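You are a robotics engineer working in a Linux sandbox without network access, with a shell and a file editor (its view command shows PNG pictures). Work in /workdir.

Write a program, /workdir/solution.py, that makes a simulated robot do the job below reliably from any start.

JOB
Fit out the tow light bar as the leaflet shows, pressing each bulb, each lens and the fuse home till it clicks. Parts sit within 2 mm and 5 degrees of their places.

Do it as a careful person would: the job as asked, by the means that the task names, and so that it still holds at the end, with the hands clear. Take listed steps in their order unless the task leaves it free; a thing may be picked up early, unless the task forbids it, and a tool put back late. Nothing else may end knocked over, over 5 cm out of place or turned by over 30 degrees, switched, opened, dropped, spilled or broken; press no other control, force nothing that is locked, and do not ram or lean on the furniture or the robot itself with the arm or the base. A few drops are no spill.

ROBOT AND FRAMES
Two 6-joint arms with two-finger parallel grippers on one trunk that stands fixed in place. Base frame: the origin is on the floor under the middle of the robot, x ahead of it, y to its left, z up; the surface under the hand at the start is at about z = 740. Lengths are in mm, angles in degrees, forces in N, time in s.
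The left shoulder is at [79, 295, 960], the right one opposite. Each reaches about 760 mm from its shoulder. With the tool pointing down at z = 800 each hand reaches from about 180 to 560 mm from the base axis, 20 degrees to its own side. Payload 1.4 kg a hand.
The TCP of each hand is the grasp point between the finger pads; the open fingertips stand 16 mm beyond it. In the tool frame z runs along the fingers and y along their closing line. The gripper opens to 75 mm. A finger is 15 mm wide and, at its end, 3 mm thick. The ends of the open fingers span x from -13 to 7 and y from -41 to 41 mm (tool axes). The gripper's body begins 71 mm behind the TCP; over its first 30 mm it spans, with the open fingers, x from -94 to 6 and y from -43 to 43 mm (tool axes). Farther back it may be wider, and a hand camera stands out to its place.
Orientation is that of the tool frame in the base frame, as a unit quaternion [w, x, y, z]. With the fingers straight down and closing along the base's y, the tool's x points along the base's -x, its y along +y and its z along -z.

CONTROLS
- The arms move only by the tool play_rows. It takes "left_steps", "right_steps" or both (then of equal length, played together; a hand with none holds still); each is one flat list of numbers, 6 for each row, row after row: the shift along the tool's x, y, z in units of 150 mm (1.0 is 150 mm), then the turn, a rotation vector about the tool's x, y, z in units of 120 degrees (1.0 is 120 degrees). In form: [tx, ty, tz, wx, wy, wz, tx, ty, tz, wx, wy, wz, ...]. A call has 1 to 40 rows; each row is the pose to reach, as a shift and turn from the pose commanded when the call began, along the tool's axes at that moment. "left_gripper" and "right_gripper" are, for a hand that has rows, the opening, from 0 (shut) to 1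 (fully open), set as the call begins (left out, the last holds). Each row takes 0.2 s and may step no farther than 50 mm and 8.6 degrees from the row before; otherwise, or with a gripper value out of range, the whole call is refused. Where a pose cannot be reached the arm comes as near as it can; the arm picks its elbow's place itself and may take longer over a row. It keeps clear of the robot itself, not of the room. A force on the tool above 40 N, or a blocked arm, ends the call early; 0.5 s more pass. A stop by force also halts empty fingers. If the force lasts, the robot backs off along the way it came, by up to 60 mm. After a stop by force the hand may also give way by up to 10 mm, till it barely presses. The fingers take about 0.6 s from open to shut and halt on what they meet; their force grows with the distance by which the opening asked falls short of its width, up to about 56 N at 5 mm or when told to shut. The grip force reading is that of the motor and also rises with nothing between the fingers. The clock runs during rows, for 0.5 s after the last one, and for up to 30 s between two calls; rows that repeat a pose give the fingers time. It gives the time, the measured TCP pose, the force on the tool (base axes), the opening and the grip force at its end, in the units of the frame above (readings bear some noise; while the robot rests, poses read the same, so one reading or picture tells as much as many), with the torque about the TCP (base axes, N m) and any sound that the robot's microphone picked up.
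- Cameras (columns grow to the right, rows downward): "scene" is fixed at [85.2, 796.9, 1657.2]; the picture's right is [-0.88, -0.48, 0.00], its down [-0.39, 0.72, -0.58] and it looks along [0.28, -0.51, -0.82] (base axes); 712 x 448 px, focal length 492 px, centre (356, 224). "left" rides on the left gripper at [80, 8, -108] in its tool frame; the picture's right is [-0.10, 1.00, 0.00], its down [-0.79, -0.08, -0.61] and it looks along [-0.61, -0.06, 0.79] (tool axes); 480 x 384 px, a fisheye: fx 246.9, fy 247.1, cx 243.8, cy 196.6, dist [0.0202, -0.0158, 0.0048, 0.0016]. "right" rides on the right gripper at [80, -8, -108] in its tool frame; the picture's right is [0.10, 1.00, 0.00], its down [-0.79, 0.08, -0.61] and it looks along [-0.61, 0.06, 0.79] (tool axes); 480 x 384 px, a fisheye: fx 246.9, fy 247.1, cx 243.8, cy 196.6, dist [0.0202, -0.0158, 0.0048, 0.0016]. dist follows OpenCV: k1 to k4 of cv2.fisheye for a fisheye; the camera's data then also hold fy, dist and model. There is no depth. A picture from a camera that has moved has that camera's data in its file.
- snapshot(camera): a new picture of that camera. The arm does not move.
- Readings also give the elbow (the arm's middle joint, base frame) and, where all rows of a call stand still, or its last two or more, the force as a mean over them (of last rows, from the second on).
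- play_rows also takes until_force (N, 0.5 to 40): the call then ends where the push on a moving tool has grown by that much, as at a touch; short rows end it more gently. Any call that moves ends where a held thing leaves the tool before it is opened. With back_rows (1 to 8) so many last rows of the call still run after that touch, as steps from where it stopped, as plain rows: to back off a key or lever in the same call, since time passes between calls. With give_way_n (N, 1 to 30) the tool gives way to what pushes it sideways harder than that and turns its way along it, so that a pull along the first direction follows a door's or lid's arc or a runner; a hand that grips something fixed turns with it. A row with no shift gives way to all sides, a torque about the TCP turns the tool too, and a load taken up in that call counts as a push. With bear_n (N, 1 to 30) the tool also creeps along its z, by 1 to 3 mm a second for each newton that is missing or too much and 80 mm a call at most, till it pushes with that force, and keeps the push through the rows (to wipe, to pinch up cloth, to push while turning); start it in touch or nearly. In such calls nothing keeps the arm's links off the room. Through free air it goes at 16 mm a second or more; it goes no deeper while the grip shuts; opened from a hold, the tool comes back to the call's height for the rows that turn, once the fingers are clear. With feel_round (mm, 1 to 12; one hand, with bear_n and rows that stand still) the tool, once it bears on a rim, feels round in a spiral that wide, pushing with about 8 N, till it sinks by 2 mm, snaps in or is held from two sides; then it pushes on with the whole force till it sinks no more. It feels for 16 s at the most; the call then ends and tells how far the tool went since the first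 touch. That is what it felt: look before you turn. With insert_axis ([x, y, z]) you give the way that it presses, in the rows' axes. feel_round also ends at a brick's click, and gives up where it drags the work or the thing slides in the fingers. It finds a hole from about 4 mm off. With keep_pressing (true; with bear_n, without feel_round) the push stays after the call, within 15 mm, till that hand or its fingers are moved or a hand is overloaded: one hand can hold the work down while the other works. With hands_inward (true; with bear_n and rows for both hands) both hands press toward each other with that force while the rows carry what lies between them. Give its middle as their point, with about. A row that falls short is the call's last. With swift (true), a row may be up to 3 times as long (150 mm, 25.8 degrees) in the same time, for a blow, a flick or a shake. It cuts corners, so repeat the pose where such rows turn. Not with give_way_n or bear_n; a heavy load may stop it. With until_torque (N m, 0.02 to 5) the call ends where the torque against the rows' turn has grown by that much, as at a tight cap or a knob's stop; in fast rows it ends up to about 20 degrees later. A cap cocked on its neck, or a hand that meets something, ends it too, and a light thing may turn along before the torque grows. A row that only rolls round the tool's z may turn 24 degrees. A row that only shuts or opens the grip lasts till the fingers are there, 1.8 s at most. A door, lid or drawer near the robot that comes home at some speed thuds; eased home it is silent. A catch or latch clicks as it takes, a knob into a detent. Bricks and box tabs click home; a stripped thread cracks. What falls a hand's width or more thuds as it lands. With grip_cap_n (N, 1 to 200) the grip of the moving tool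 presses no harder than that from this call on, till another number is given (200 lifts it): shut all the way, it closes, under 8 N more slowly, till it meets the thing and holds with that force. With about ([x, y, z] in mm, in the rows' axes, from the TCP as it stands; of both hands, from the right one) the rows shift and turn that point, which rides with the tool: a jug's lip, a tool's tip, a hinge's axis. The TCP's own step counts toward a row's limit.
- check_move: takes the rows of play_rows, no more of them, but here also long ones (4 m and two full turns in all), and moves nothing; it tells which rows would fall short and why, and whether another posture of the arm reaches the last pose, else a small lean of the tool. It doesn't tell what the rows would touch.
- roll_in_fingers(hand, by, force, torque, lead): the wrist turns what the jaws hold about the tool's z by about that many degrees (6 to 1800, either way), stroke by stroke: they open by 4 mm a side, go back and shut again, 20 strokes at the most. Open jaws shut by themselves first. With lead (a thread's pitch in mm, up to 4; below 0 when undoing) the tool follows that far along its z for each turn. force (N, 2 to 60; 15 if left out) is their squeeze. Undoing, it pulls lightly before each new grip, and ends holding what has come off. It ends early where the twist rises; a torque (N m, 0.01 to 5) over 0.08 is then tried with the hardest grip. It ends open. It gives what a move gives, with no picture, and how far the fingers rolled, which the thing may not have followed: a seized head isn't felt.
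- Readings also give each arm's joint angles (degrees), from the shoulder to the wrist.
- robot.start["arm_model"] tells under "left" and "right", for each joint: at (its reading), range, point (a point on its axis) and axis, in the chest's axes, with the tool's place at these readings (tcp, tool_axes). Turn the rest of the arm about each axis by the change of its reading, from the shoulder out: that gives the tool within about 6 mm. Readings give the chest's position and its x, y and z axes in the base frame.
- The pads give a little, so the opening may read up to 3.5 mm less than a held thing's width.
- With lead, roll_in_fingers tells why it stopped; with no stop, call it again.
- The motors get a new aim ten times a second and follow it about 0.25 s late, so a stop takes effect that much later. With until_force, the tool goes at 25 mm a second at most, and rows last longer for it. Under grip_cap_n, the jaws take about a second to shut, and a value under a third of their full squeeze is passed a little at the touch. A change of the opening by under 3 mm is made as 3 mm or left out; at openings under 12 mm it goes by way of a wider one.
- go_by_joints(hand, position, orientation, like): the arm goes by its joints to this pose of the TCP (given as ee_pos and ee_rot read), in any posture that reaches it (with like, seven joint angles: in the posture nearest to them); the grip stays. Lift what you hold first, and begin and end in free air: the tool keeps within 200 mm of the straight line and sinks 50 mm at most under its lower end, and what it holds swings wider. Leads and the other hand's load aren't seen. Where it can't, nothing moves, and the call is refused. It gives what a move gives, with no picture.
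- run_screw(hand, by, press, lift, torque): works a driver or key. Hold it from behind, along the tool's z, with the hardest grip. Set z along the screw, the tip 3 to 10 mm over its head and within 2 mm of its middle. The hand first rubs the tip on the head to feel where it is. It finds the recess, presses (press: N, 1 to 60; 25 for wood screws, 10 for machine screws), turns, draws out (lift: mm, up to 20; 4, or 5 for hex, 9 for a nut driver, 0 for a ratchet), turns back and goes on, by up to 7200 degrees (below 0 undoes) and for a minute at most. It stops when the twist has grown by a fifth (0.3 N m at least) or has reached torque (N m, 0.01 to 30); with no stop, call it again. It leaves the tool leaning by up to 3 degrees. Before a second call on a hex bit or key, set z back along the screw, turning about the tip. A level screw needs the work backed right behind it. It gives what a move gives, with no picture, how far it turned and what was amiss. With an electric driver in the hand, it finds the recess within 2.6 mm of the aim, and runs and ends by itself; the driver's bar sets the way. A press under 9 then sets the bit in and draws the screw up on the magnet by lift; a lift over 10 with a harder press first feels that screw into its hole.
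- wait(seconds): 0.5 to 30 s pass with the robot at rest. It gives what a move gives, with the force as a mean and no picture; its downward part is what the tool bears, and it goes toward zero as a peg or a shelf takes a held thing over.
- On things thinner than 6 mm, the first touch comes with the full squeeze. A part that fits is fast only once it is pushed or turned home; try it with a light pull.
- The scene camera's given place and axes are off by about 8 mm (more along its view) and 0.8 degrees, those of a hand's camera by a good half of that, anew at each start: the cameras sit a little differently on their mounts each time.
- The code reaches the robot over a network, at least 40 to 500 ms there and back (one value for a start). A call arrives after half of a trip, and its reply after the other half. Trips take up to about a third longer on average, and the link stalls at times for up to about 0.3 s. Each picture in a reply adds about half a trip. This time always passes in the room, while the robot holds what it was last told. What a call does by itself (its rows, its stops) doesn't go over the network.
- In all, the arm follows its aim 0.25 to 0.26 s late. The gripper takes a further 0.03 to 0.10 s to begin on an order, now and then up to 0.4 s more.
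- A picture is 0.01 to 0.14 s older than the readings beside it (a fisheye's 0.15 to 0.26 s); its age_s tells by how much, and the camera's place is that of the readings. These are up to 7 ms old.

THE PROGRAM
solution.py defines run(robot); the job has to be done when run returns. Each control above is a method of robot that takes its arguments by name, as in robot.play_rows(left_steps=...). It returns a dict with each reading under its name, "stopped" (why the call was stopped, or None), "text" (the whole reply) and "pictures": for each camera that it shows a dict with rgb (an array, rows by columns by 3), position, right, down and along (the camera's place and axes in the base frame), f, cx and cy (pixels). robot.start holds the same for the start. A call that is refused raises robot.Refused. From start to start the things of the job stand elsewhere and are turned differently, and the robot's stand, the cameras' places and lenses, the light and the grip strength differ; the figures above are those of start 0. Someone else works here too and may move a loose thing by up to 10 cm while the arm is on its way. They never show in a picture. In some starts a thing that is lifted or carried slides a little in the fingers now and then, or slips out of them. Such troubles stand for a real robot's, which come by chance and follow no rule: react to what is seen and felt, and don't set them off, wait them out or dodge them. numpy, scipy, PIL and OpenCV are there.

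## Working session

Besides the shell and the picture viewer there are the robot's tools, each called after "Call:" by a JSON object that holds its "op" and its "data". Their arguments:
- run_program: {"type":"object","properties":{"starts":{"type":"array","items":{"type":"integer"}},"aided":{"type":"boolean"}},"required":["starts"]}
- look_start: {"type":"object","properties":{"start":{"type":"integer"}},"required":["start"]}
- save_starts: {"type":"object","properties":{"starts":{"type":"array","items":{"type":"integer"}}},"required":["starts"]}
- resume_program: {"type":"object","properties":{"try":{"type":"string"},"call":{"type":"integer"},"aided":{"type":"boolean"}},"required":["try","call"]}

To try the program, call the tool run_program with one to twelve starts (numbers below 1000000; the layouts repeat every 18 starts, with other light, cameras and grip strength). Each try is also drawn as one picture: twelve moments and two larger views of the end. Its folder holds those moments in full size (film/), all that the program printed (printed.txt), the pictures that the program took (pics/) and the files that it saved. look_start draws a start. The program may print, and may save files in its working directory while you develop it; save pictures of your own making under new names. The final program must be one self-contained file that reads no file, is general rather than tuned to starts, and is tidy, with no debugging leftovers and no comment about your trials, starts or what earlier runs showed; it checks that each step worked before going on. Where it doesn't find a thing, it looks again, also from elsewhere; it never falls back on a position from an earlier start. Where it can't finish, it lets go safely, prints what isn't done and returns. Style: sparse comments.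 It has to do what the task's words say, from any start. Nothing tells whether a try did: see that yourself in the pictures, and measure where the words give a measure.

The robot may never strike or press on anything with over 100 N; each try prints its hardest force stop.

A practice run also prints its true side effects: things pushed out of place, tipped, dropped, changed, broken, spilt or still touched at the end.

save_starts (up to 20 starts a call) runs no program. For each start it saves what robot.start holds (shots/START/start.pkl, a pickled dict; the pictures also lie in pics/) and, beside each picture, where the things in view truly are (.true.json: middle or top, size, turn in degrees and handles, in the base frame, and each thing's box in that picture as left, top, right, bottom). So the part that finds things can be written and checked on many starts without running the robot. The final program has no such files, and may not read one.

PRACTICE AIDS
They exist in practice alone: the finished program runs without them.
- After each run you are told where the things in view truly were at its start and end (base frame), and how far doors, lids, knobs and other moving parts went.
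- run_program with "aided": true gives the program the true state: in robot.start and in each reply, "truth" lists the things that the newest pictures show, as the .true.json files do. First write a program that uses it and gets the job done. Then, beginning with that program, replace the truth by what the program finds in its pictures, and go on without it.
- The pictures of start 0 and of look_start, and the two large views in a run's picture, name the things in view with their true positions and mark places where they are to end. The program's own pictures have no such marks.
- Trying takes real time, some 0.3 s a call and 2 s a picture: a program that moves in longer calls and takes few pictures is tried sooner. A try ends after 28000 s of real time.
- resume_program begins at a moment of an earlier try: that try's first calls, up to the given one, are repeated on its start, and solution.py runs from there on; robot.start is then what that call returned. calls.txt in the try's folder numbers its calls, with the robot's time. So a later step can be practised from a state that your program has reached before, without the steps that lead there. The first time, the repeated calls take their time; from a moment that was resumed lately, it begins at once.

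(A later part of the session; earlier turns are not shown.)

```bash
cd /workdir; cat src/j_plan.py src/k_job.py
```

```text
# ---------------------------------------------------------------- planning

HOVER, FINGER_GAP = 70.0, 5.0


@dataclass(eq=False)
class Slot:
    """A place on the bar, with the heights of a part's foot where it enters and where it is home."""

    kind: Kind
    place: np.ndarray
    mouth: float
    home: float
    name: str

    @property
    def pose(self):
        return shift(*self.place[:2], self.home + self.kind.foot)


def leaflet_steps():
    def at_sockets(kind, numbers, mouth, home):
        return [Slot(kind, SOCKETS[n], mouth, home, f"{kind.name} {n + 1}") for n in numbers]

    return [at_sockets(CUP, range(5), SOCKET_TOP, 40.0), at_sockets(BULB, range(5), SOCKET_TOP, 43.0),
            at_sockets(WHITE, [2], 57.0, 41.0), at_sockets(RED, [1, 3], 57.0, 41.0), at_sockets(AMBER, [0, 4], 57.0, 41.0),
            [Slot(FUSE, HOLDER, HOLDER[2], 41.5, "fuse")]]


@dataclass
class Move:
    cost: float
    arm: Arm = None
    part: Part = None
    grip: np.ndarray = None     # the tool in the part's frame
    opening: float = 0.0
    goal: np.ndarray = None
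    slot: Slot = None


LEANS = np.arange(-40, 77, 4) * DEG


def true_grips(kind):
    """Grips square to the part's axis, by lean and by turn round that axis."""
    leaning = frame(tool_axes(0.0, LEANS)) @ shift(*-np.array(kind.pad))
    return spin(np.linspace(0, 2 * np.pi, kind.spins, endpoint=False)) @ leaning[:, None]


# Pinches that will do to move a part across the table: the middle of the pinch along the part's axis, its width,
# how much a skew widens it, the headings and side slopes that are allowed, and how far short the fingers may stay.
PINCHES = {
    CUP: [(0, 43, 0, range(0, 180, 15), [0], (0, 7, 12))],
    BULB: [(0, 25, 0, range(-45, 46, 15), range(-30, 31, 15), (-4, 0, 4)), (-8, 46, 0, (75, 90, 105), [0], (-4, 0, 4))],
    FUSE: [(0, 29, 21, (-24, -12, 0, 12, 24), [0], (-5, 0, 5)), (-6.3, 34, 29, (78, 90, 102), [0], (-7, 7))],
}


def rough_grips(kind):
    """Grips on a part as it lies, their openings and their costs."""
    rest, rows = kind.resting(0, 0), []
    for along, width, breadth, headings, slopes, shorts in PINCHES.get(kind, [(0, 51, 0, range(0, 180, 15), [0], (0, 8))]):
        for heading, flip, slope, short in itertools.product(headings, (0, 180), slopes, shorts):
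            skew = (heading - np.median(headings)) * DEG * bool(kind.lying)
            place = shift(*(rest @ (0, 0, along, 1))[:3]) @ spin((heading + flip) * DEG) @ shift(x=-short)
            for tilt in range(-44, 53, 8):
                tool = place @ frame(rot([slope * DEG, 0, 0]) @ tool_axes(0.0, tilt * DEG)) @ shift(*-np.array(kind.pad))
                opening = width + breadth * abs(np.sin(skew)) + 2 * FINGER_GAP
                lowest = apply(tool, FINGER_POINTS[:, :3] + np.outer(FINGER_POINTS[:, 3], (0, opening / 2, 0)))[:, 2].min()
                cost = 2 * bool(along) + (skew / 0.5) ** 2 + (short / 5) ** 2
                rows.append((inv(rest) @ shift(z=np.clip(2 - lowest, 0, 4)) @ tool, opening, cost))
    return [np.array(column) for column in zip(*rows)]


def strain(arm, tools, openings, solids):
    """How awkward it is to bring the open hand straight down to each of these poses."""
    cost = np.full(tools.shape[:-2], np.inf)
    able = (tools[..., 2, 2] < -0.2) & (np.abs(tools[..., 2, 1]) < 0.6)
    able[able] = joint_room(joints_for(inv(arm.model.placed()) @ tools[able])) > -5 * DEG
    if not able.any():
        return cost
    tools, balls = tools[able], arm.balls(np.broadcast_to(openings, able.shape)[able])
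    q = arm.model.joints(np.array([tools, shift(z=HOVER) @ tools]))
    limit = joint_room(q).min(axis=0) / DEG
    heights = apply(tools, balls[..., :3])[..., 2] - balls[..., 3]
    gap = np.where(heights > 0.5, 4 + 1.5 * heights, -1).min(axis=-1)
    for rise in (0, 10, 25, 45, HOVER):
        clear = (gap > -1) & (limit > 2)
        gap[clear] = np.minimum(gap[clear], room(shift(z=rise) @ tools[clear], balls[clear], solids))
    cost[able] = np.where((gap > -1) & (limit > 2), ((9 - gap).clip(0) / 2.5) ** 2 + ((14 - limit).clip(0) / 5) ** 2
                          + (q[0, :, 4] / (30 * DEG)) ** 2 + (q[0, :, 5] / (90 * DEG)) ** 2 + (tools[:, 2, 1] / 0.3) ** 2, np.inf)
    return cost


class Planner:
    """Chooses the next move: a part to its slot, or to a spot from which that can be done."""

    DETOUR = 8.0

    def __init__(self, arms, scene, random):
        self.arms, self.scene, self.random = arms, scene, random
        self.rough = {kind: rough_grips(kind) for kind in KINDS}

    def strains(self, part, grips, openings):
        """The cost of each grip on a part, for each arm; after failures the choice is left partly to chance."""
        solids = [solid for solid in self.scene.obstacles(but=part) if solid.distance(part.place) < 280]
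        costs = np.array([strain(arm, part.pose @ grips, openings, solids) for arm in self.arms])
        return costs + part.failures * (2 + 4 * self.random.random(costs.shape))

    def fitting(self, part, slots, puts):
        kind, grips = part.kind, true_grips(part.kind)
        opening = kind.width + 2 * FINGER_GAP
        takes = self.strains(part, grips, opening)
        costs = takes.min(axis=-1) + puts.min(axis=-1) + ((LEANS - kind.lean) / (20 * DEG if kind.lying else 30 * DEG)) ** 2
        slot, arm, lean = best = np.unravel_index(np.argmin(costs), costs.shape)
        take, put = grips[lean, takes[arm, lean].argmin()], grips[lean, puts[best].argmin()]
        return Move(costs[best], self.arms[arm], part, take, opening, slots[slot].pose @ put @ inv(take), slots[slot])

    def spots(self, kind):
        """Free places on the table, near to where both arms reach."""
        points = table_grid(20.0, kind.rest).reshape(-1, 3)
        points = points[(points[:, 0] > TABLE_X[0] + 70) & (np.abs(points[:, 1]) < 520)]
        gap = np.min([solid.distance(points) for solid in self.scene.obstacles()], axis=0)
        middle = apply(self.scene.robot_base, np.array([[330, 0, TABLE_Z]]))
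        worth = np.minimum(gap, 90) - 0.12 * norm(points - middle, axis=1) - 999 * (gap < kind.width / 2 + 25)
        spots = []
        for _ in range(7):
            best = points[np.argmax(worth)]
            worth[norm(points - best, axis=1) < 90] = -np.inf
            spots += [kind.resting(*best[:2], yaw) for yaw in np.arange(0, 360, 30) * DEG]
        return np.array(spots)

    def shifting(self, part, spots, onward):
        grips, openings, costs = self.rough[part.kind]
        takes = self.strains(part, grips, openings) + costs
        solids = self.scene.obstacles(but=part)
        for arm, take in zip(self.arms, takes):
            for n in np.argsort(take)[:8]:
                if np.isfinite(take[n]):
                    costs = take[n] + 0.5 * strain(arm, spots @ grips[n], openings[n], solids) + onward + self.DETOUR
                    yield Move(costs.min(), arm, part, grips[n], openings[n], spots[costs.argmin()])

    def laying(self, arm):
        """A move that puts what the arm holds back on the table."""
        kind, grip = arm.load.kind, inv(arm.load.pose)
        turns = spin(np.linspace(0, 2 * np.pi, kind.spins if kind.lying else 1, endpoint=False))
        goals = (self.spots(kind)[:, None] @ turns).reshape(-1, 4, 4)
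        opening = arm.opening + 2 * FINGER_GAP
        costs = np.min([strain(arm, shift(z=rise) @ goals @ grip, opening, self.scene.obstacles()) + 9 * rise
                        for rise in (0, 4, 10)], axis=0)
        if not np.isfinite(costs.min()):
            raise Trouble(f"no place to put the {kind.name} down")
        return Move(costs.min(), arm, None, grip, opening, goals[costs.argmin()])

    def next_move(self, slots):
        kind = slots[0].kind
        parts = [part for part in self.scene.loose if part.kind is kind]
        puts = np.array([self.strains(Part(kind, slot.pose), true_grips(kind), kind.width + 2 * FINGER_GAP) for slot in slots])
        moves = [Move(np.inf)] + [self.fitting(part, slots, puts) for part in parts]
        if parts and min(move.cost for move in moves) > self.DETOUR + 3:
            spots = self.spots(kind)
            same = 1 if kind.lying else 12
            onward = np.repeat([self.fitting(Part(kind, spot), slots, puts).cost for spot in spots[::same]], same)
            moves += [move for part in parts for move in self.shifting(part, spots, onward)]
        return min(moves, key=lambda move: move.cost)


# ----------------------------------------------------------------- the job

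PARKED_SWIVEL = 65 * DEG
HARDEST_PRESS = 33.0


def note(*words):
    pass


class Job:
    def __init__(self, robot):
        self.arms = [Arm(robot, "left"), Arm(robot, "right")]
        self.scene = Scene(self.arms[0].model.robot_base())
        self.random = np.random.default_rng(1)
        self.planner = Planner(self.arms, self.scene, self.random)
        self.steps = leaflet_steps()

    # Getting about

    def park(self, arm):
        parked = tucked(arm.outward * PARKED_SWIVEL)
        if np.abs(arm.q - parked).max() > 8 * DEG:
            known = arm.model.sightings
            arm.follow(route(arm, self.scene, parked, arm.opening) if known else [tucked(arm.q[0]), parked])

    def go(self, arm, q):
        self.park(self.arms[arm is self.arms[0]])
        opening = None if arm.load else FULL_OPENING
        arm.follow(route(arm, self.scene, q, opening or arm.opening), opening=opening)

    def look(self, arm):
        """A view, with the arm's pose corrected by the bar where that shows."""
        view = arm.look()
        solids = self.scene.parts()
        if arm.load:
            solids += [Solid(arm.pose @ arm.load.pose, *body) for body in arm.load.kind.bodies]
        fit = fit_bar(view, np.eye(4), [2, 2, 2, 0.005, 0.005, 0.005], (5, 3, 2, 1.5), solids)
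        if fit.hits > 60 and fit.share > 0.4:
            view.pose = inv(fit.pose) @ view.pose
            arm.model.learn(arm.q, view.pose, fit.information)
            arm.fix = view.pose @ inv(arm.model.tool(arm.q) @ arm.model.mount())
        note("bar", fit.hits, fit.share, apply(fit.pose, arm.pose[None, :3, 3])[0] - arm.pose[:3, 3])
        return view

    # Finding things

    def sight_bar(self, arm, views):
        """Looks for the bar with an arm whose errors are not yet known."""
        view = arm.look()
        views.append(view)
        fit, rival = sorted(search_bar(view), key=lambda fit: abs(fit.pose[1, 3]) if arm.model.sightings else -fit.hits)[:2]
        note("sight", arm.side, fit.hits, fit.share, rival.hits, fit.pose[:3, 3])
        if fit.hits < 80 or fit.share < 0.45:
            return False
        if arm.model.sightings or rival.hits < 0.87 * fit.hits:
            arm.model.learn(arm.q, inv(fit.pose) @ view.pose, fit.information)
        else:
            arm.model.guess = inv(fit.pose) @ arm.model.guess
        return True

    def find_bar(self, views):
        for swivel, arm in itertools.product((-20, 10, -50, -35, -5, 30), self.arms):
            self.park(self.arms[arm is self.arms[0]])
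            arm.follow([tucked(arm.q[0]), tucked(arm.outward * swivel * DEG)], opening=FULL_OPENING)
            arm.model.learn_mount(arm.snapshot(), arm.opening)
            if self.sight_bar(arm, views):
                return arm
        raise Trouble("the bar is not in sight")

    def calibrate(self, arm, views):
        for _ in range(16):
            if len(arm.model.sightings) >= 7:
                return
            known = [arm.q] + [sighting[0] for sighting in arm.model.sightings]
            self.go(arm, Lookouts(arm, self.scene, self.random).for_bar(known))
            self.sight_bar(arm, views)
        if len(arm.model.sightings) < 3:
            raise Trouble(f"the {arm.side} camera does not make out the bar")

    def survey(self, arm, points, views, most):
        for q in Lookouts(arm, self.scene, self.random).covering(points, views, most):
            self.go(arm, q)
            views.append(self.look(arm))

    def own_side(self, arm):
        points = np.vstack([table_grid(35.0, 8).reshape(-1, 3), corners((-58, 50), range(-280, 231, 12), (8,))])
        return points[(points[:, 0] < 240) & (arm.outward * (points[:, 1] - self.scene.robot_base[1, 3]) > -40)]

    def begin(self):
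        for arm in self.arms:
            arm.model.learn_mount(arm.robot.start["pictures"][arm.side], arm.opening)
        views = []
        first = self.find_bar(views)
        for arm in sorted(self.arms, key=lambda arm: arm is not first):
            self.scene.robot_base = first.model.robot_base()
            if arm is not first:
                arm.model.guess = self.scene.robot_base @ arm.model.base
            self.calibrate(arm, views)
            for view in views:
                view.pose = view.arm.model.tool(view.q) @ view.arm.model.mount()
            self.survey(arm, self.own_side(arm), views, 7)
        self.scene.robot_base = np.mean([arm.model.robot_base() for arm in self.arms], axis=0)
        self.scene.place_furniture(views)
        self.scene.update(views)

    def search(self):
        views = []
        for arm in self.arms:
            self.survey(arm, self.own_side(arm), views, 9)
        self.scene.place_furniture(views)
        self.scene.update(views)

    def inspect(self, arm, place, radius, most):
        views = []
        self.survey(arm, np.r_[place[:2], 8] + np.vstack([circle(r, 12) for r in (radius, radius / 2)]), views, most)
        self.scene.update(views)

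    # Handling

    def check_load(self, arm, view=None):
        """Makes sure that the part is still held, and sees how."""
        load = arm.load
        if arm.opening < 0.6 * load.kind.width:
            arm.load = None
            raise Trouble(f"lost the {load.kind.name}")
        if view is None:
            return
        view = copy.copy(view)
        view.pose = arm.model.mount()
        kept = Fit([view], load.pose, load.kind.outline, [0.8, 1, 0.8, 0.02, 0.03, 0.02], (4, 3, 2, 1.5, 1.5), 5.0)
        slid = Fit([view], load.pose, load.kind.outline, [4, 1, 4, 0.03, 0.2, 0.03], (14, 10, 7, 5, 3, 2, 1.5, 1.5), 5.0)
        fit = slid if slid.hits > 1.3 * kept.hits + 3 else kept
        note("held", kept.hits, kept.share, slid.hits, fit.pose[:3, 3] - load.place, untwist(fit.pose @ inv(load.pose))[3:] / DEG)
        load.pose = fit.pose

    def take(self, move):
        arm, part, scene = move.arm, move.part, self.scene
        hover = arm.model.joints(shift(z=HOVER) @ part.pose @ move.grip)
        planned, self.place = part.place, part.place
        self.go(arm, hover)
        view = self.look(arm)
        scene.update([view])
        if part in scene.loose and scene.shown(scene.bare(view), part) < 0.4:
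            self.inspect(arm, part.place, 25, 2)
            self.go(arm, hover)
            self.look(arm)
        if part not in scene.loose or norm(part.place - planned) > 15:
            raise Trouble(f"the {part.kind.name} is no longer there")
        tool = part.pose @ move.grip
        note("take", part.place - planned, part.belief)
        if not np.isfinite(strain(arm, tool[None], move.opening, scene.obstacles(but=part))[0]):
            raise Trouble(f"no room to take the {part.kind.name} this way")
        arm.glide(shift(z=HOVER - 10) @ tool, opening=move.opening)
        for rise, within in ((28, 1.5), (0, 0.9)):
            arm.glide(shift(z=rise) @ tool, 8.0)
            arm.settle(shift(z=rise) @ tool, within)
        note("at", (arm.pose - tool)[:3, 3])
        if norm((arm.pose - tool)[:3, 3]) > 4:
            raise Trouble(f"the fingers do not get round the {part.kind.name}")
        held = inv(arm.pose) @ part.pose
        held[1, 3] = inv(move.grip)[1, 3]
        arm.grip(0, 7, grip_cap_n=part.kind.squeeze)
        note("width", arm.opening)
        scene.loose.remove(part)
        arm.load = Part(part.kind, held, failures=part.failures)
        self.check_load(arm)
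        arm.glide(shift(z=30) @ arm.pose, 8.0)
        if move.slot:
            self.check_load(arm, arm.look())
        arm.glide(shift(z=HOVER) @ tool)
        self.check_load(arm)

    def release(self, arm):
        """Lets go of the load and leaves it upward."""
        part = Part(arm.load.kind, arm.pose @ arm.load.pose, 1.0, arm.load.failures)
        arm.grip(arm.opening + 2 * FINGER_GAP + 2)
        arm.load = None
        return part

    def set_down(self, move):
        arm = move.arm
        tool = move.goal @ inv(arm.load.pose)
        self.place = move.goal[:3, 3]
        self.go(arm, arm.model.joints(shift(z=HOVER) @ tool))
        self.check_load(arm)
        view = self.look(arm)
        view.cover(arm.load.kind.hull, arm.pose @ arm.load.pose, 8)
        self.scene.update([view])
        if room(tool[None], arm.balls(move.opening), self.scene.obstacles())[0] < 2:
            raise Trouble("the spot is taken")
        arm.glide(shift(z=12) @ tool)
        arm.glide(tool, 4.0)
        arm.settle(tool, 1.5, 2)
        part = self.release(arm)
        part.pose = move.goal
        self.scene.loose.append(part)
        arm.glide(shift(z=HOVER) @ tool)
        arm.grip(FULL_OPENING)
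        self.scene.update([self.look(arm)])

    def enter(self, move):
        """Feels for the slot's mouth by touches, each where the mouth most likely is. Gives the goal as found."""
        arm, slot = move.arm, move.slot
        offsets = corners(np.arange(-6, 6.1, 0.5), np.arange(-6, 6.1, 0.5), (0,))
        odds = np.exp(-0.5 * (norm(offsets, axis=1) / 2.2) ** 2 - 0.5 * (offsets @ arm.pose[:3, 1] / 1.5) ** 2)
        for _ in range(10):
            offset = offsets[np.argmax(odds)]
            tool = shift(*offset) @ shift(z=slot.mouth - slot.home) @ move.goal @ inv(arm.load.pose)
            arm.glide(shift(z=5) @ tool, 5.0)
            arm.settle(shift(z=3) @ tool, 0.7)
            above, before = arm.aim, arm.foot
            arm.glide(shift(z=-7) @ tool, 2.0)
            touch = arm.foot - np.r_[slot.place[:2], slot.mouth]
            if touch[2] > -4 and slot.kind is not CUP:
                arm.press(shift(*touch - offset) @ tool, arm.foot, 4.0)
            note("touch", offset, before - np.r_[slot.place[:2], slot.mouth], touch, arm.foot - np.r_[slot.place[:2], slot.mouth], arm.reading[arm.side + "_ft_force"])
            if arm.foot[2] < slot.mouth - 4:
                return shift(*(arm.foot - slot.place)[:2]) @ move.goal
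            odds *= 1 - 0.9 * np.exp(-0.5 * (norm((offsets - touch)[:, :2], axis=1) / 1.1) ** 2)
            arm.move(shift(z=6) @ above, 6.0)
            self.check_load(arm)
        raise Trouble(f"{slot.name} does not go in")

    def fit(self, move):
        arm, slot = move.arm, move.slot
        self.place = slot.place

        def tool_at(height, goal=move.goal):
            return shift(z=height - slot.home) @ goal @ inv(arm.load.pose)

        self.go(arm, arm.model.joints(tool_at(slot.home + HOVER)))
        self.check_load(arm)
        if slot.kind.width < 50:
            arm.glide(tool_at(slot.mouth + 18))
        self.check_load(arm, self.look(arm))
        if slot.kind.width > 50:
            arm.settle(tool_at(slot.home + 55), 1.5)
        clicks = arm.clicks
        goal = self.enter(move)
        if slot.kind is CUP:
            arm.glide(tool_at(slot.home + 4, goal), 3.0)
        else:
            arm.glide(tool_at(max(slot.home, arm.foot[2] - 10), goal), 3.0)
            for force in np.arange(6, HARDEST_PRESS + 1, 3):
                if arm.clicks > clicks:
                    break
                arm.press(tool_at(arm.foot[2], goal), arm.foot, force)
                note("press", force, arm.foot - slot.place * (1, 1, 0), arm.reading[arm.side + "_ft_force"], arm.clicks - clicks)
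            arm.press(tool_at(slot.home, goal), arm.foot, 0.0)
            if arm.clicks == clicks:
                raise Trouble(f"{slot.name} does not click")
        note("end", arm.foot - slot.place * (1, 1, 0))
        part = self.release(arm)
        part.pose = slot.pose
        self.scene.fitted.append(part)
        arm.glide(shift(z=HOVER - 10) @ arm.pose, 8.0)

    def recover(self, arm):
        arm.relax()
        if not arm.load:
            arm.grip(min(arm.opening + 4, FULL_OPENING) if arm.opening > 15 else 30)
        if arm.pose[2, 3] < 110:
            arm.glide(shift(z=min(HOVER, 120 - arm.pose[2, 3])) @ arm.pose, 8.0)
        if arm.load:
            self.check_load(arm)
            self.set_down(self.planner.laying(arm))
        else:
            self.inspect(arm, self.place, 110, 3)

    def work(self):
        self.begin()
        for slots in self.steps:
            setbacks = 0
            while slots:
                move = self.planner.next_move(slots)
                try:
                    if move.part is None:
                        self.search()
                        raise Trouble(f"no {slots[0].kind.name} to be had")
                    note("MOVE", move.part.kind.name, move.part.place, move.arm.side, move.cost, move.slot.name if move.slot else move.goal[:3, 3], np.arccos(-(move.goal @ move.grip)[2, 2]) / DEG)
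                    self.take(move)
                    if move.slot:
                        self.fit(move)
                        slots.remove(move.slot)
                    else:
                        self.set_down(move)
                        setbacks += 0.5
                except Trouble as trouble:
                    note("TROUBLE", trouble)
                    setbacks += 1
                    if setbacks > 12:
                        raise
                    if move.part:
                        move.part.failures += 1
                        self.recover(move.arm)


def run(robot):
    job = Job(robot)
    try:
        job.work()
    except Trouble as trouble:
        print("Stopped:", trouble)
        print("Not fitted:", ", ".join(slot.name for slots in job.steps for slot in slots))
    for arm in job.arms:
        job.park(arm)
```

```bash
cd /workdir; cat build.py devtail.py dev.py t16.py fake.py tools.py
```

```text
"""python build.py [tail.py]: concatenates src (+ an experiment tail) + dev logging; 'final' leaves logging out."""
import glob,sys
a=sys.argv[1:]
files=sorted(glob.glob('/workdir/src/[a-z]_*.py'))
s=''.join(open(f).read() for f in files)
if a!=['final']:
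    for t in a: s+='\n\n'+open(t).read()
    s+=open('/workdir/devtail.py').read()
open('/workdir/solution.py','w').write(s)
compile(s,'solution.py','exec');print(len(s.splitlines()),'lines')


import pickle, traceback
np.set_printoptions(linewidth=200, suppress=True, precision=1)
class Logged:
    def __init__(s, robot):
        s.robot, s.start, s.Refused, s.log = robot, robot.start, robot.Refused, []
    def __getattr__(s, name):
        def call(**kw):
            try:
                r = getattr(s.robot, name)(**kw)
            except s.Refused as e:
                s.log.append((name, kw, {'refused': str(e)}))
                raise
            s.log.append((name, kw, r))
            return r
        return call
def fmt(w):
    if isinstance(w, (float, np.floating)): return f'{w:.2f}'
    if isinstance(w, (np.ndarray, list)): return '[' + ' '.join(f'{x:.1f}' for x in np.ravel(w)) + ']'
    return str(w)
LINES = []
def note(*words):
    LINES.append(f'{len(ROBOT.log)} ' + ' '.join(map(fmt, words)))
    if words[0] == 'TROUBLE': print(LINES[-1][:150])
_run = run
NOTES = {}
def run(robot):
    global ROBOT
    robot = ROBOT = Logged(robot)
    try:
        _run(robot)
    except Exception:
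        print(traceback.format_exc()[-1500:])
    finally:
        pickle.dump((robot.start, robot.log), open('calls.pkl', 'wb'))
        open('log.txt', 'w').write('\n'.join(LINES) + '\n')
        pickle.dump(NOTES, open('notes.pkl', 'wb'))
import glob,pickle,time,sys
from tools import *
for f in sorted(glob.glob('/workdir/src/[a-y]_*.py')): exec(compile(open(f).read(),f,'exec'))
np.set_printoptions(linewidth=220,suppress=True,precision=2)
def load(p): return pickle.load(open(p,'rb'))
def canvas(v,s=2): 
    return cv2.resize(v.rgb[...,::-1].clip(0,255).astype(np.uint8),None,fx=s,fy=s,interpolation=cv2.INTER_CUBIC)
def dots(im,u,c,s=2,r=1):
    for p in u:
        if np.all(np.abs(p)<2000): cv2.circle(im,(int((p[0]+.5)*s*16-8),int((p[1]+.5)*s*16-8)),int(r*16),c,-1,cv2.LINE_AA,4)
def ortho(v,o,eu,ev,us,vs,res=.25,step=10,T=np.eye(4)):
    U,Vv=np.meshgrid(np.arange(us[0],us[1],res),np.arange(vs[0],vs[1],res))
    P=np.array(o,float)+U[...,None]*np.array(eu)+Vv[...,None]*np.array(ev)
    im=(255*(v.colours(v.pixels(P,T)).clip(0,255)/255)**.7).astype(np.uint8)[...,::-1].copy();ov=im.copy()
    for u in range(-500,500,step):
        x=int(round((u-us[0])/res));y=int(round((u-vs[0])/res))
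        if 0<=x<im.shape[1]: cv2.line(ov,(x,0),(x,im.shape[0]),(0,255,255),1);cv2.putText(im,str(u),(x+2,12),0,.35,(255,255,0))
        if 0<=y<im.shape[0]: cv2.line(ov,(0,y),(im.shape[1],y),(0,255,255),1);cv2.putText(im,str(u),(2,y-2),0,.35,(255,255,0))
    return cv2.addWeighted(im,.8,ov,.2,0)
def survey(run):
    N=load(f'runs/{run}/notes.pkl');V=[]
    for side,q,pic,tool,mount in N['views']:
        v=View(pic,tool@mount);cover_hand(v,tool,75);v.side=side;v.picture=pic;V.append(v)
    return N,V
def mosaic(V,z=0,res=1.,xs=(-520,420),ys=(-700,700)):
    X,Y=np.meshgrid(np.arange(xs[1],xs[0],-res),np.arange(ys[1],ys[0],-res),indexing='ij');P=np.stack([X,Y,0*X+z],-1)
    best=np.zeros(X.shape);im=np.zeros(X.shape+(3,))
    for v in V:
        u=v.pixels(P);d=v.pose[:3,3]-P;w=v.is_free(u)*d[...,2]**2/norm(d,axis=-1)**3
        m=w>best;im[m]=v.colours(u)[m];best=np.maximum(best,w)
    im=im.clip(0,255).astype(np.uint8)[...,::-1].copy()
    for x in range(-500,500,100):
        r=int((xs[1]-x)/res);cv2.line(im,(0,r),(12,r),(0,255,255));cv2.putText(im,str(x),(14,r+4),0,.4,(0,255,255))
    for y in range(-700,700,100):
        c=int((ys[1]-y)/res);cv2.line(im,(c,0),(c,12),(0,255,255));cv2.putText(im,str(y),(c-12,24),0,.4,(0,255,255))
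    return im
def true_parts(run,N):
    S=load(f'runs/{run}/calls.pkl')[0];out=[]
    for t in S['truth']:
        k={'reflector':'cup','push-in':'bulb','amber':'amber lens','red':'red lens','white':'white lens','green':'fuse'}.get(t['name'].split()[0])
        if k: out.append((k,apply(N['base'],np.array([t['centre']]))[0],t['yaw'],t['tilt']))
    return out
RUNS=sorted([p.split('/')[-2] for p in glob.glob('/workdir/runs/01[4-6]_*/notes.pkl')],key=lambda r:int(r.split('start')[1]))
def model(d):
    m=ArmModel.__new__(ArmModel);m.__dict__.update(d);return m
def robot_base(N):
    ms=[model(d) for d in N['models'].values()]
    return shift(*np.mean([(m.tool(q)-m.base@chain(q)[0])[:3,3] for m in ms for q,_,_ in m.sightings],axis=0))
COL={'cup':(255,255,0),'bulb':(255,0,255),'white lens':(255,0,0),'red lens':(0,255,0),'amber lens':(0,0,255),'fuse':(0,255,255)}
from dev import *
M=load('maps.pkl');K={k.name:k for k in KINDS}
def setup(r):
    N=load(f'runs/{r}/notes.pkl');rack,leaf,base,parts=M[r];arms=[]
    for side in('left','right'):
        a=Arm.__new__(Arm);a.side=side;a.model=model(N['models'][side]);arms.append(a)
    sc=Scene(base);sc.rack,sc.leaflet=rack,leaf;sc.loose=[Part(K[n],P,b) for n,P,b in parts]
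    return arms,sc
if __name__=='__main__':
  for r in M:
    if sys.argv[1:] and r.split('start')[1] not in sys.argv[1:]: continue
    arms,sc=setup(r);pl=Planner(arms,sc,np.random.default_rng(0));out=[];t=time.time()
    for slots in leaflet_steps():
        for n in range(14):
            if not slots: break
            m=pl.next_move(slots)
            if not np.isfinite(m.cost): out.append(f'STUCK {slots[0].kind.name} {[p.place.round() for p in sc.loose if p.kind is slots[0].kind]}');break
            lean=np.arccos(-(m.part.pose@m.grip)[2,2])/DEG
            out.append(f"{m.part.kind.name[0]}{m.arm.side[0].upper()}{'' if m.slot else '>'}{m.cost:.0f}/{lean:.0f}"+(f'@{m.part.place[:2].round()}' if m.cost>22 else ''))
            m.part.pose=m.goal
            if m.slot: slots.remove(m.slot);sc.loose.remove(m.part);sc.fitted.append(m.part)
    print(r,round(time.time()-t),' '.join(out))
"""Offline smoke test with a kinematic fake robot that shows the start pictures."""
import pickle,numpy as np
class Replay:
    class Refused(Exception): pass
        s.start,s.log=pickle.load(open(path,'rb'));s.k=0
    def __getattr__(s,name):
        def call(**kw):
            if s.k>=len(s.log): raise SystemExit('end of log')
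            n,k,r=s.log[s.k];s.k+=1
            if n!=name: raise SystemExit(f'diverged at {s.k}: {n} vs {name}')
            if 'refused' in r: raise s.Refused(r['refused'])
            return r
        return call
import cv2, numpy as np, pickle, json
def crop(path, box, s, out):
    im=cv2.imread(path)
    if box: im=im[box[1]:box[3], box[0]:box[2]]
    cv2.imwrite(out, cv2.resize(im,None,fx=s,fy=s,interpolation=cv2.INTER_CUBIC))
def montage(paths, cols, out, s=1):
    ims=[cv2.imread(p) if isinstance(p,str) else p for p in paths]
    ims=[cv2.resize(i,None,fx=s,fy=s,interpolation=cv2.INTER_CUBIC if s>1 else cv2.INTER_AREA) for i in ims]
    h=max(i.shape[0] for i in ims); w=max(i.shape[1] for i in ims)
    rows=(len(ims)+cols-1)//cols
    M=np.zeros((rows*h,cols*w,3),np.uint8)
    for k,i in enumerate(ims):
        M[k//cols*h:k//cols*h+i.shape[0], k%cols*w:k%cols*w+i.shape[1]]=i
    cv2.imwrite(out,M)
def scatter(x,y,xl,yl,size=(240,240),title='',step=None):
    im=np.full((size[1],size[0],3),255,np.uint8)
    X=lambda x:int((x-xl[0])/(xl[1]-xl[0])*size[0]);Y=lambda y:int((yl[1]-y)/(yl[1]-yl[0])*size[1])
    for v in np.linspace(*xl,9): cv2.line(im,(X(v),0),(X(v),size[1]),(220,220,220))
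    for v in np.linspace(*yl,9): cv2.line(im,(0,Y(v)),(size[0],Y(v)),(220,220,220))
    cv2.line(im,(X(0),0),(X(0),size[1]),(120,120,120));cv2.line(im,(0,Y(0)),(size[0],Y(0)),(120,120,120))
    for a,b in zip(x,y): cv2.circle(im,(X(a),Y(b)),1,(200,0,0),-1)
    cv2.putText(im,title,(3,12),0,.4,(0,0,200));cv2.rectangle(im,(0,0),(size[0]-1,size[1]-1),(0,0,0))
    return im
```

```bash
cd /workdir; sed -i 's/a.side=side;a.model/a.side=side;a.load=None;a.model/' t16.py; time python t16.py 0 1 2 2>&1 | tail -20; python build.py
```

```text
014_start0 20 cL5/12 cL6/17 cR8/32 cL10/53 cR>20/44 cL5/12 bL2/19 bL>11/28 bR2/31 bL>13/28 bL1/23 bR>14/44 bL1/23 bL>18/28 bL2/27 wR>10/28 wL2/12 rL2/12 rL3/20 aL2/12 aR4/32 fR8/34
015_start1 14 cL4/0 cL4/1 cL4/4 cL4/4 cL6/17 bL2/15 bL2/19 bL5/3 bL>11/12 bL1/23 bL>15/19 bL1/31 wL4/36 rL1/0 rL2/4 aL3/28 aL5/52 fR>16/28 fL6/34
015_start2 16 cL4/4 cR4/8 cL4/8 cR6/16 cL7/29 bR1/23 bR2/27 bL2/19 bL>15/36 bR1/19 bR>22/31@[ 59. -32.] bR2/27 wR3/24 rL3/20 rR3/28 aL2/4 aR2/8 fR>16/28 fR6/22
1504 lines
real	0m52.117s
user	0m51.996s
sys	0m0.224s
```

Call:
{"op": "run_program", "data": {"starts": [3], "aided": true}}

```text
start 3: the program ran to its end; ended at 1307 s after 765 calls; force stops 0; side effects: none; picture: runs/016_start3/film.png
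truly, at the start (base frame, mm): reflector cup middle [422.0, 424.0, 748.0], turned -14.0 degrees; reflector cup middle [583.0, 368.0, 748.0], turned -35.0 degrees; reflector cup middle [581.0, -160.0, 748.0], turned 175.0 degrees; reflector cup middle [589.0, 199.0, 748.0], turned -44.0 degrees; reflector cup middle [610.0, -367.0, 748.0], turned -135.0 degrees; push-in bulb middle [592.0, 315.0, 751.0], turned 85.0 degrees; amber beehive lens middle [416.0, -314.0, 768.0], turned 61.0 degrees; push-in bulb middle [359.0, 287.0, 751.0], turned 128.0 degrees; red beehive lens middle [200.0, 203.0, 768.0], turned 90.0 degrees; push-in bulb middle [284.0, -14.0, 751.0], turned -179.0 degrees; white beehive lens middle [590.0, -535.0, 768.0], turned 160.0 degrees; push-in bulb middle [346.0, -185.0, 751.0], turned -2.0 degrees; red beehive lens middle [574.0, 32.0, 768.0], turned 65.0 degrees; push-in bulb middle [288.0, -126.0, 751.0], turned -125.0 degrees; amber beehive lens middle [433.0, 246.0, 768.0], turned 137.0 degrees; green fuse middle [357.0, -234.0, 744.0], turned 11.0 degrees
truly, at the end (base frame, mm): reflector cup middle [510.0, -100.0, 788.0], turned 175.0 degrees; reflector cup middle [509.0, -185.0, 788.0], turned -150.0 degrees; push-in bulb middle [510.0, 70.0, 806.0], turned -109.0 degrees; amber beehive lens middle [416.0, -314.0, 768.0], turned 61.0 degrees; push-in bulb middle [510.0, -185.0, 806.0], turned 143.0 degrees; red beehive lens middle [200.0, 203.0, 768.0], turned 90.0 degrees; white beehive lens middle [510.0, -15.0, 809.0], turned -140.0 degrees; push-in bulb middle [510.0, -100.0, 806.0], turned 160.0 degrees; red beehive lens middle [574.0, 32.0, 768.0], turned 65.0 degrees; amber beehive lens middle [433.0, 246.0, 768.0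], turned 137.0 degrees; green fuse middle [357.0, -234.0, 744.0], turned 11.0 degrees
101 TROUBLE the fingers do not get round the cup
231 TROUBLE cup 3 does not go in
370 TROUBLE cup 3 does not go in
741 TROUBLE left arm: left hand out of reach, approached as far as the arm can: row 17 (row 17: the arm would meet the robot's body; short by 6.0 mm a
751 TROUBLE left arm: left hand out of reach, approached as far as the arm can: row 6 (row 6: the arm would meet the robot's body; short by 6.0 mm and
761 TROUBLE left arm: left hand out of reach, approached as far as the arm can: row 7 (row 7: the arm would meet the robot's body; short by 5.0 mm and
Stopped: left arm: left hand out of reach, approached as far as the arm can: row 1 (row 1: the arm would meet the robot's body; short by 3.0 mm and 0.0 degrees)
Not fitted: red lens 2, red lens 4, amber lens 1, amber lens 5, fuse
```

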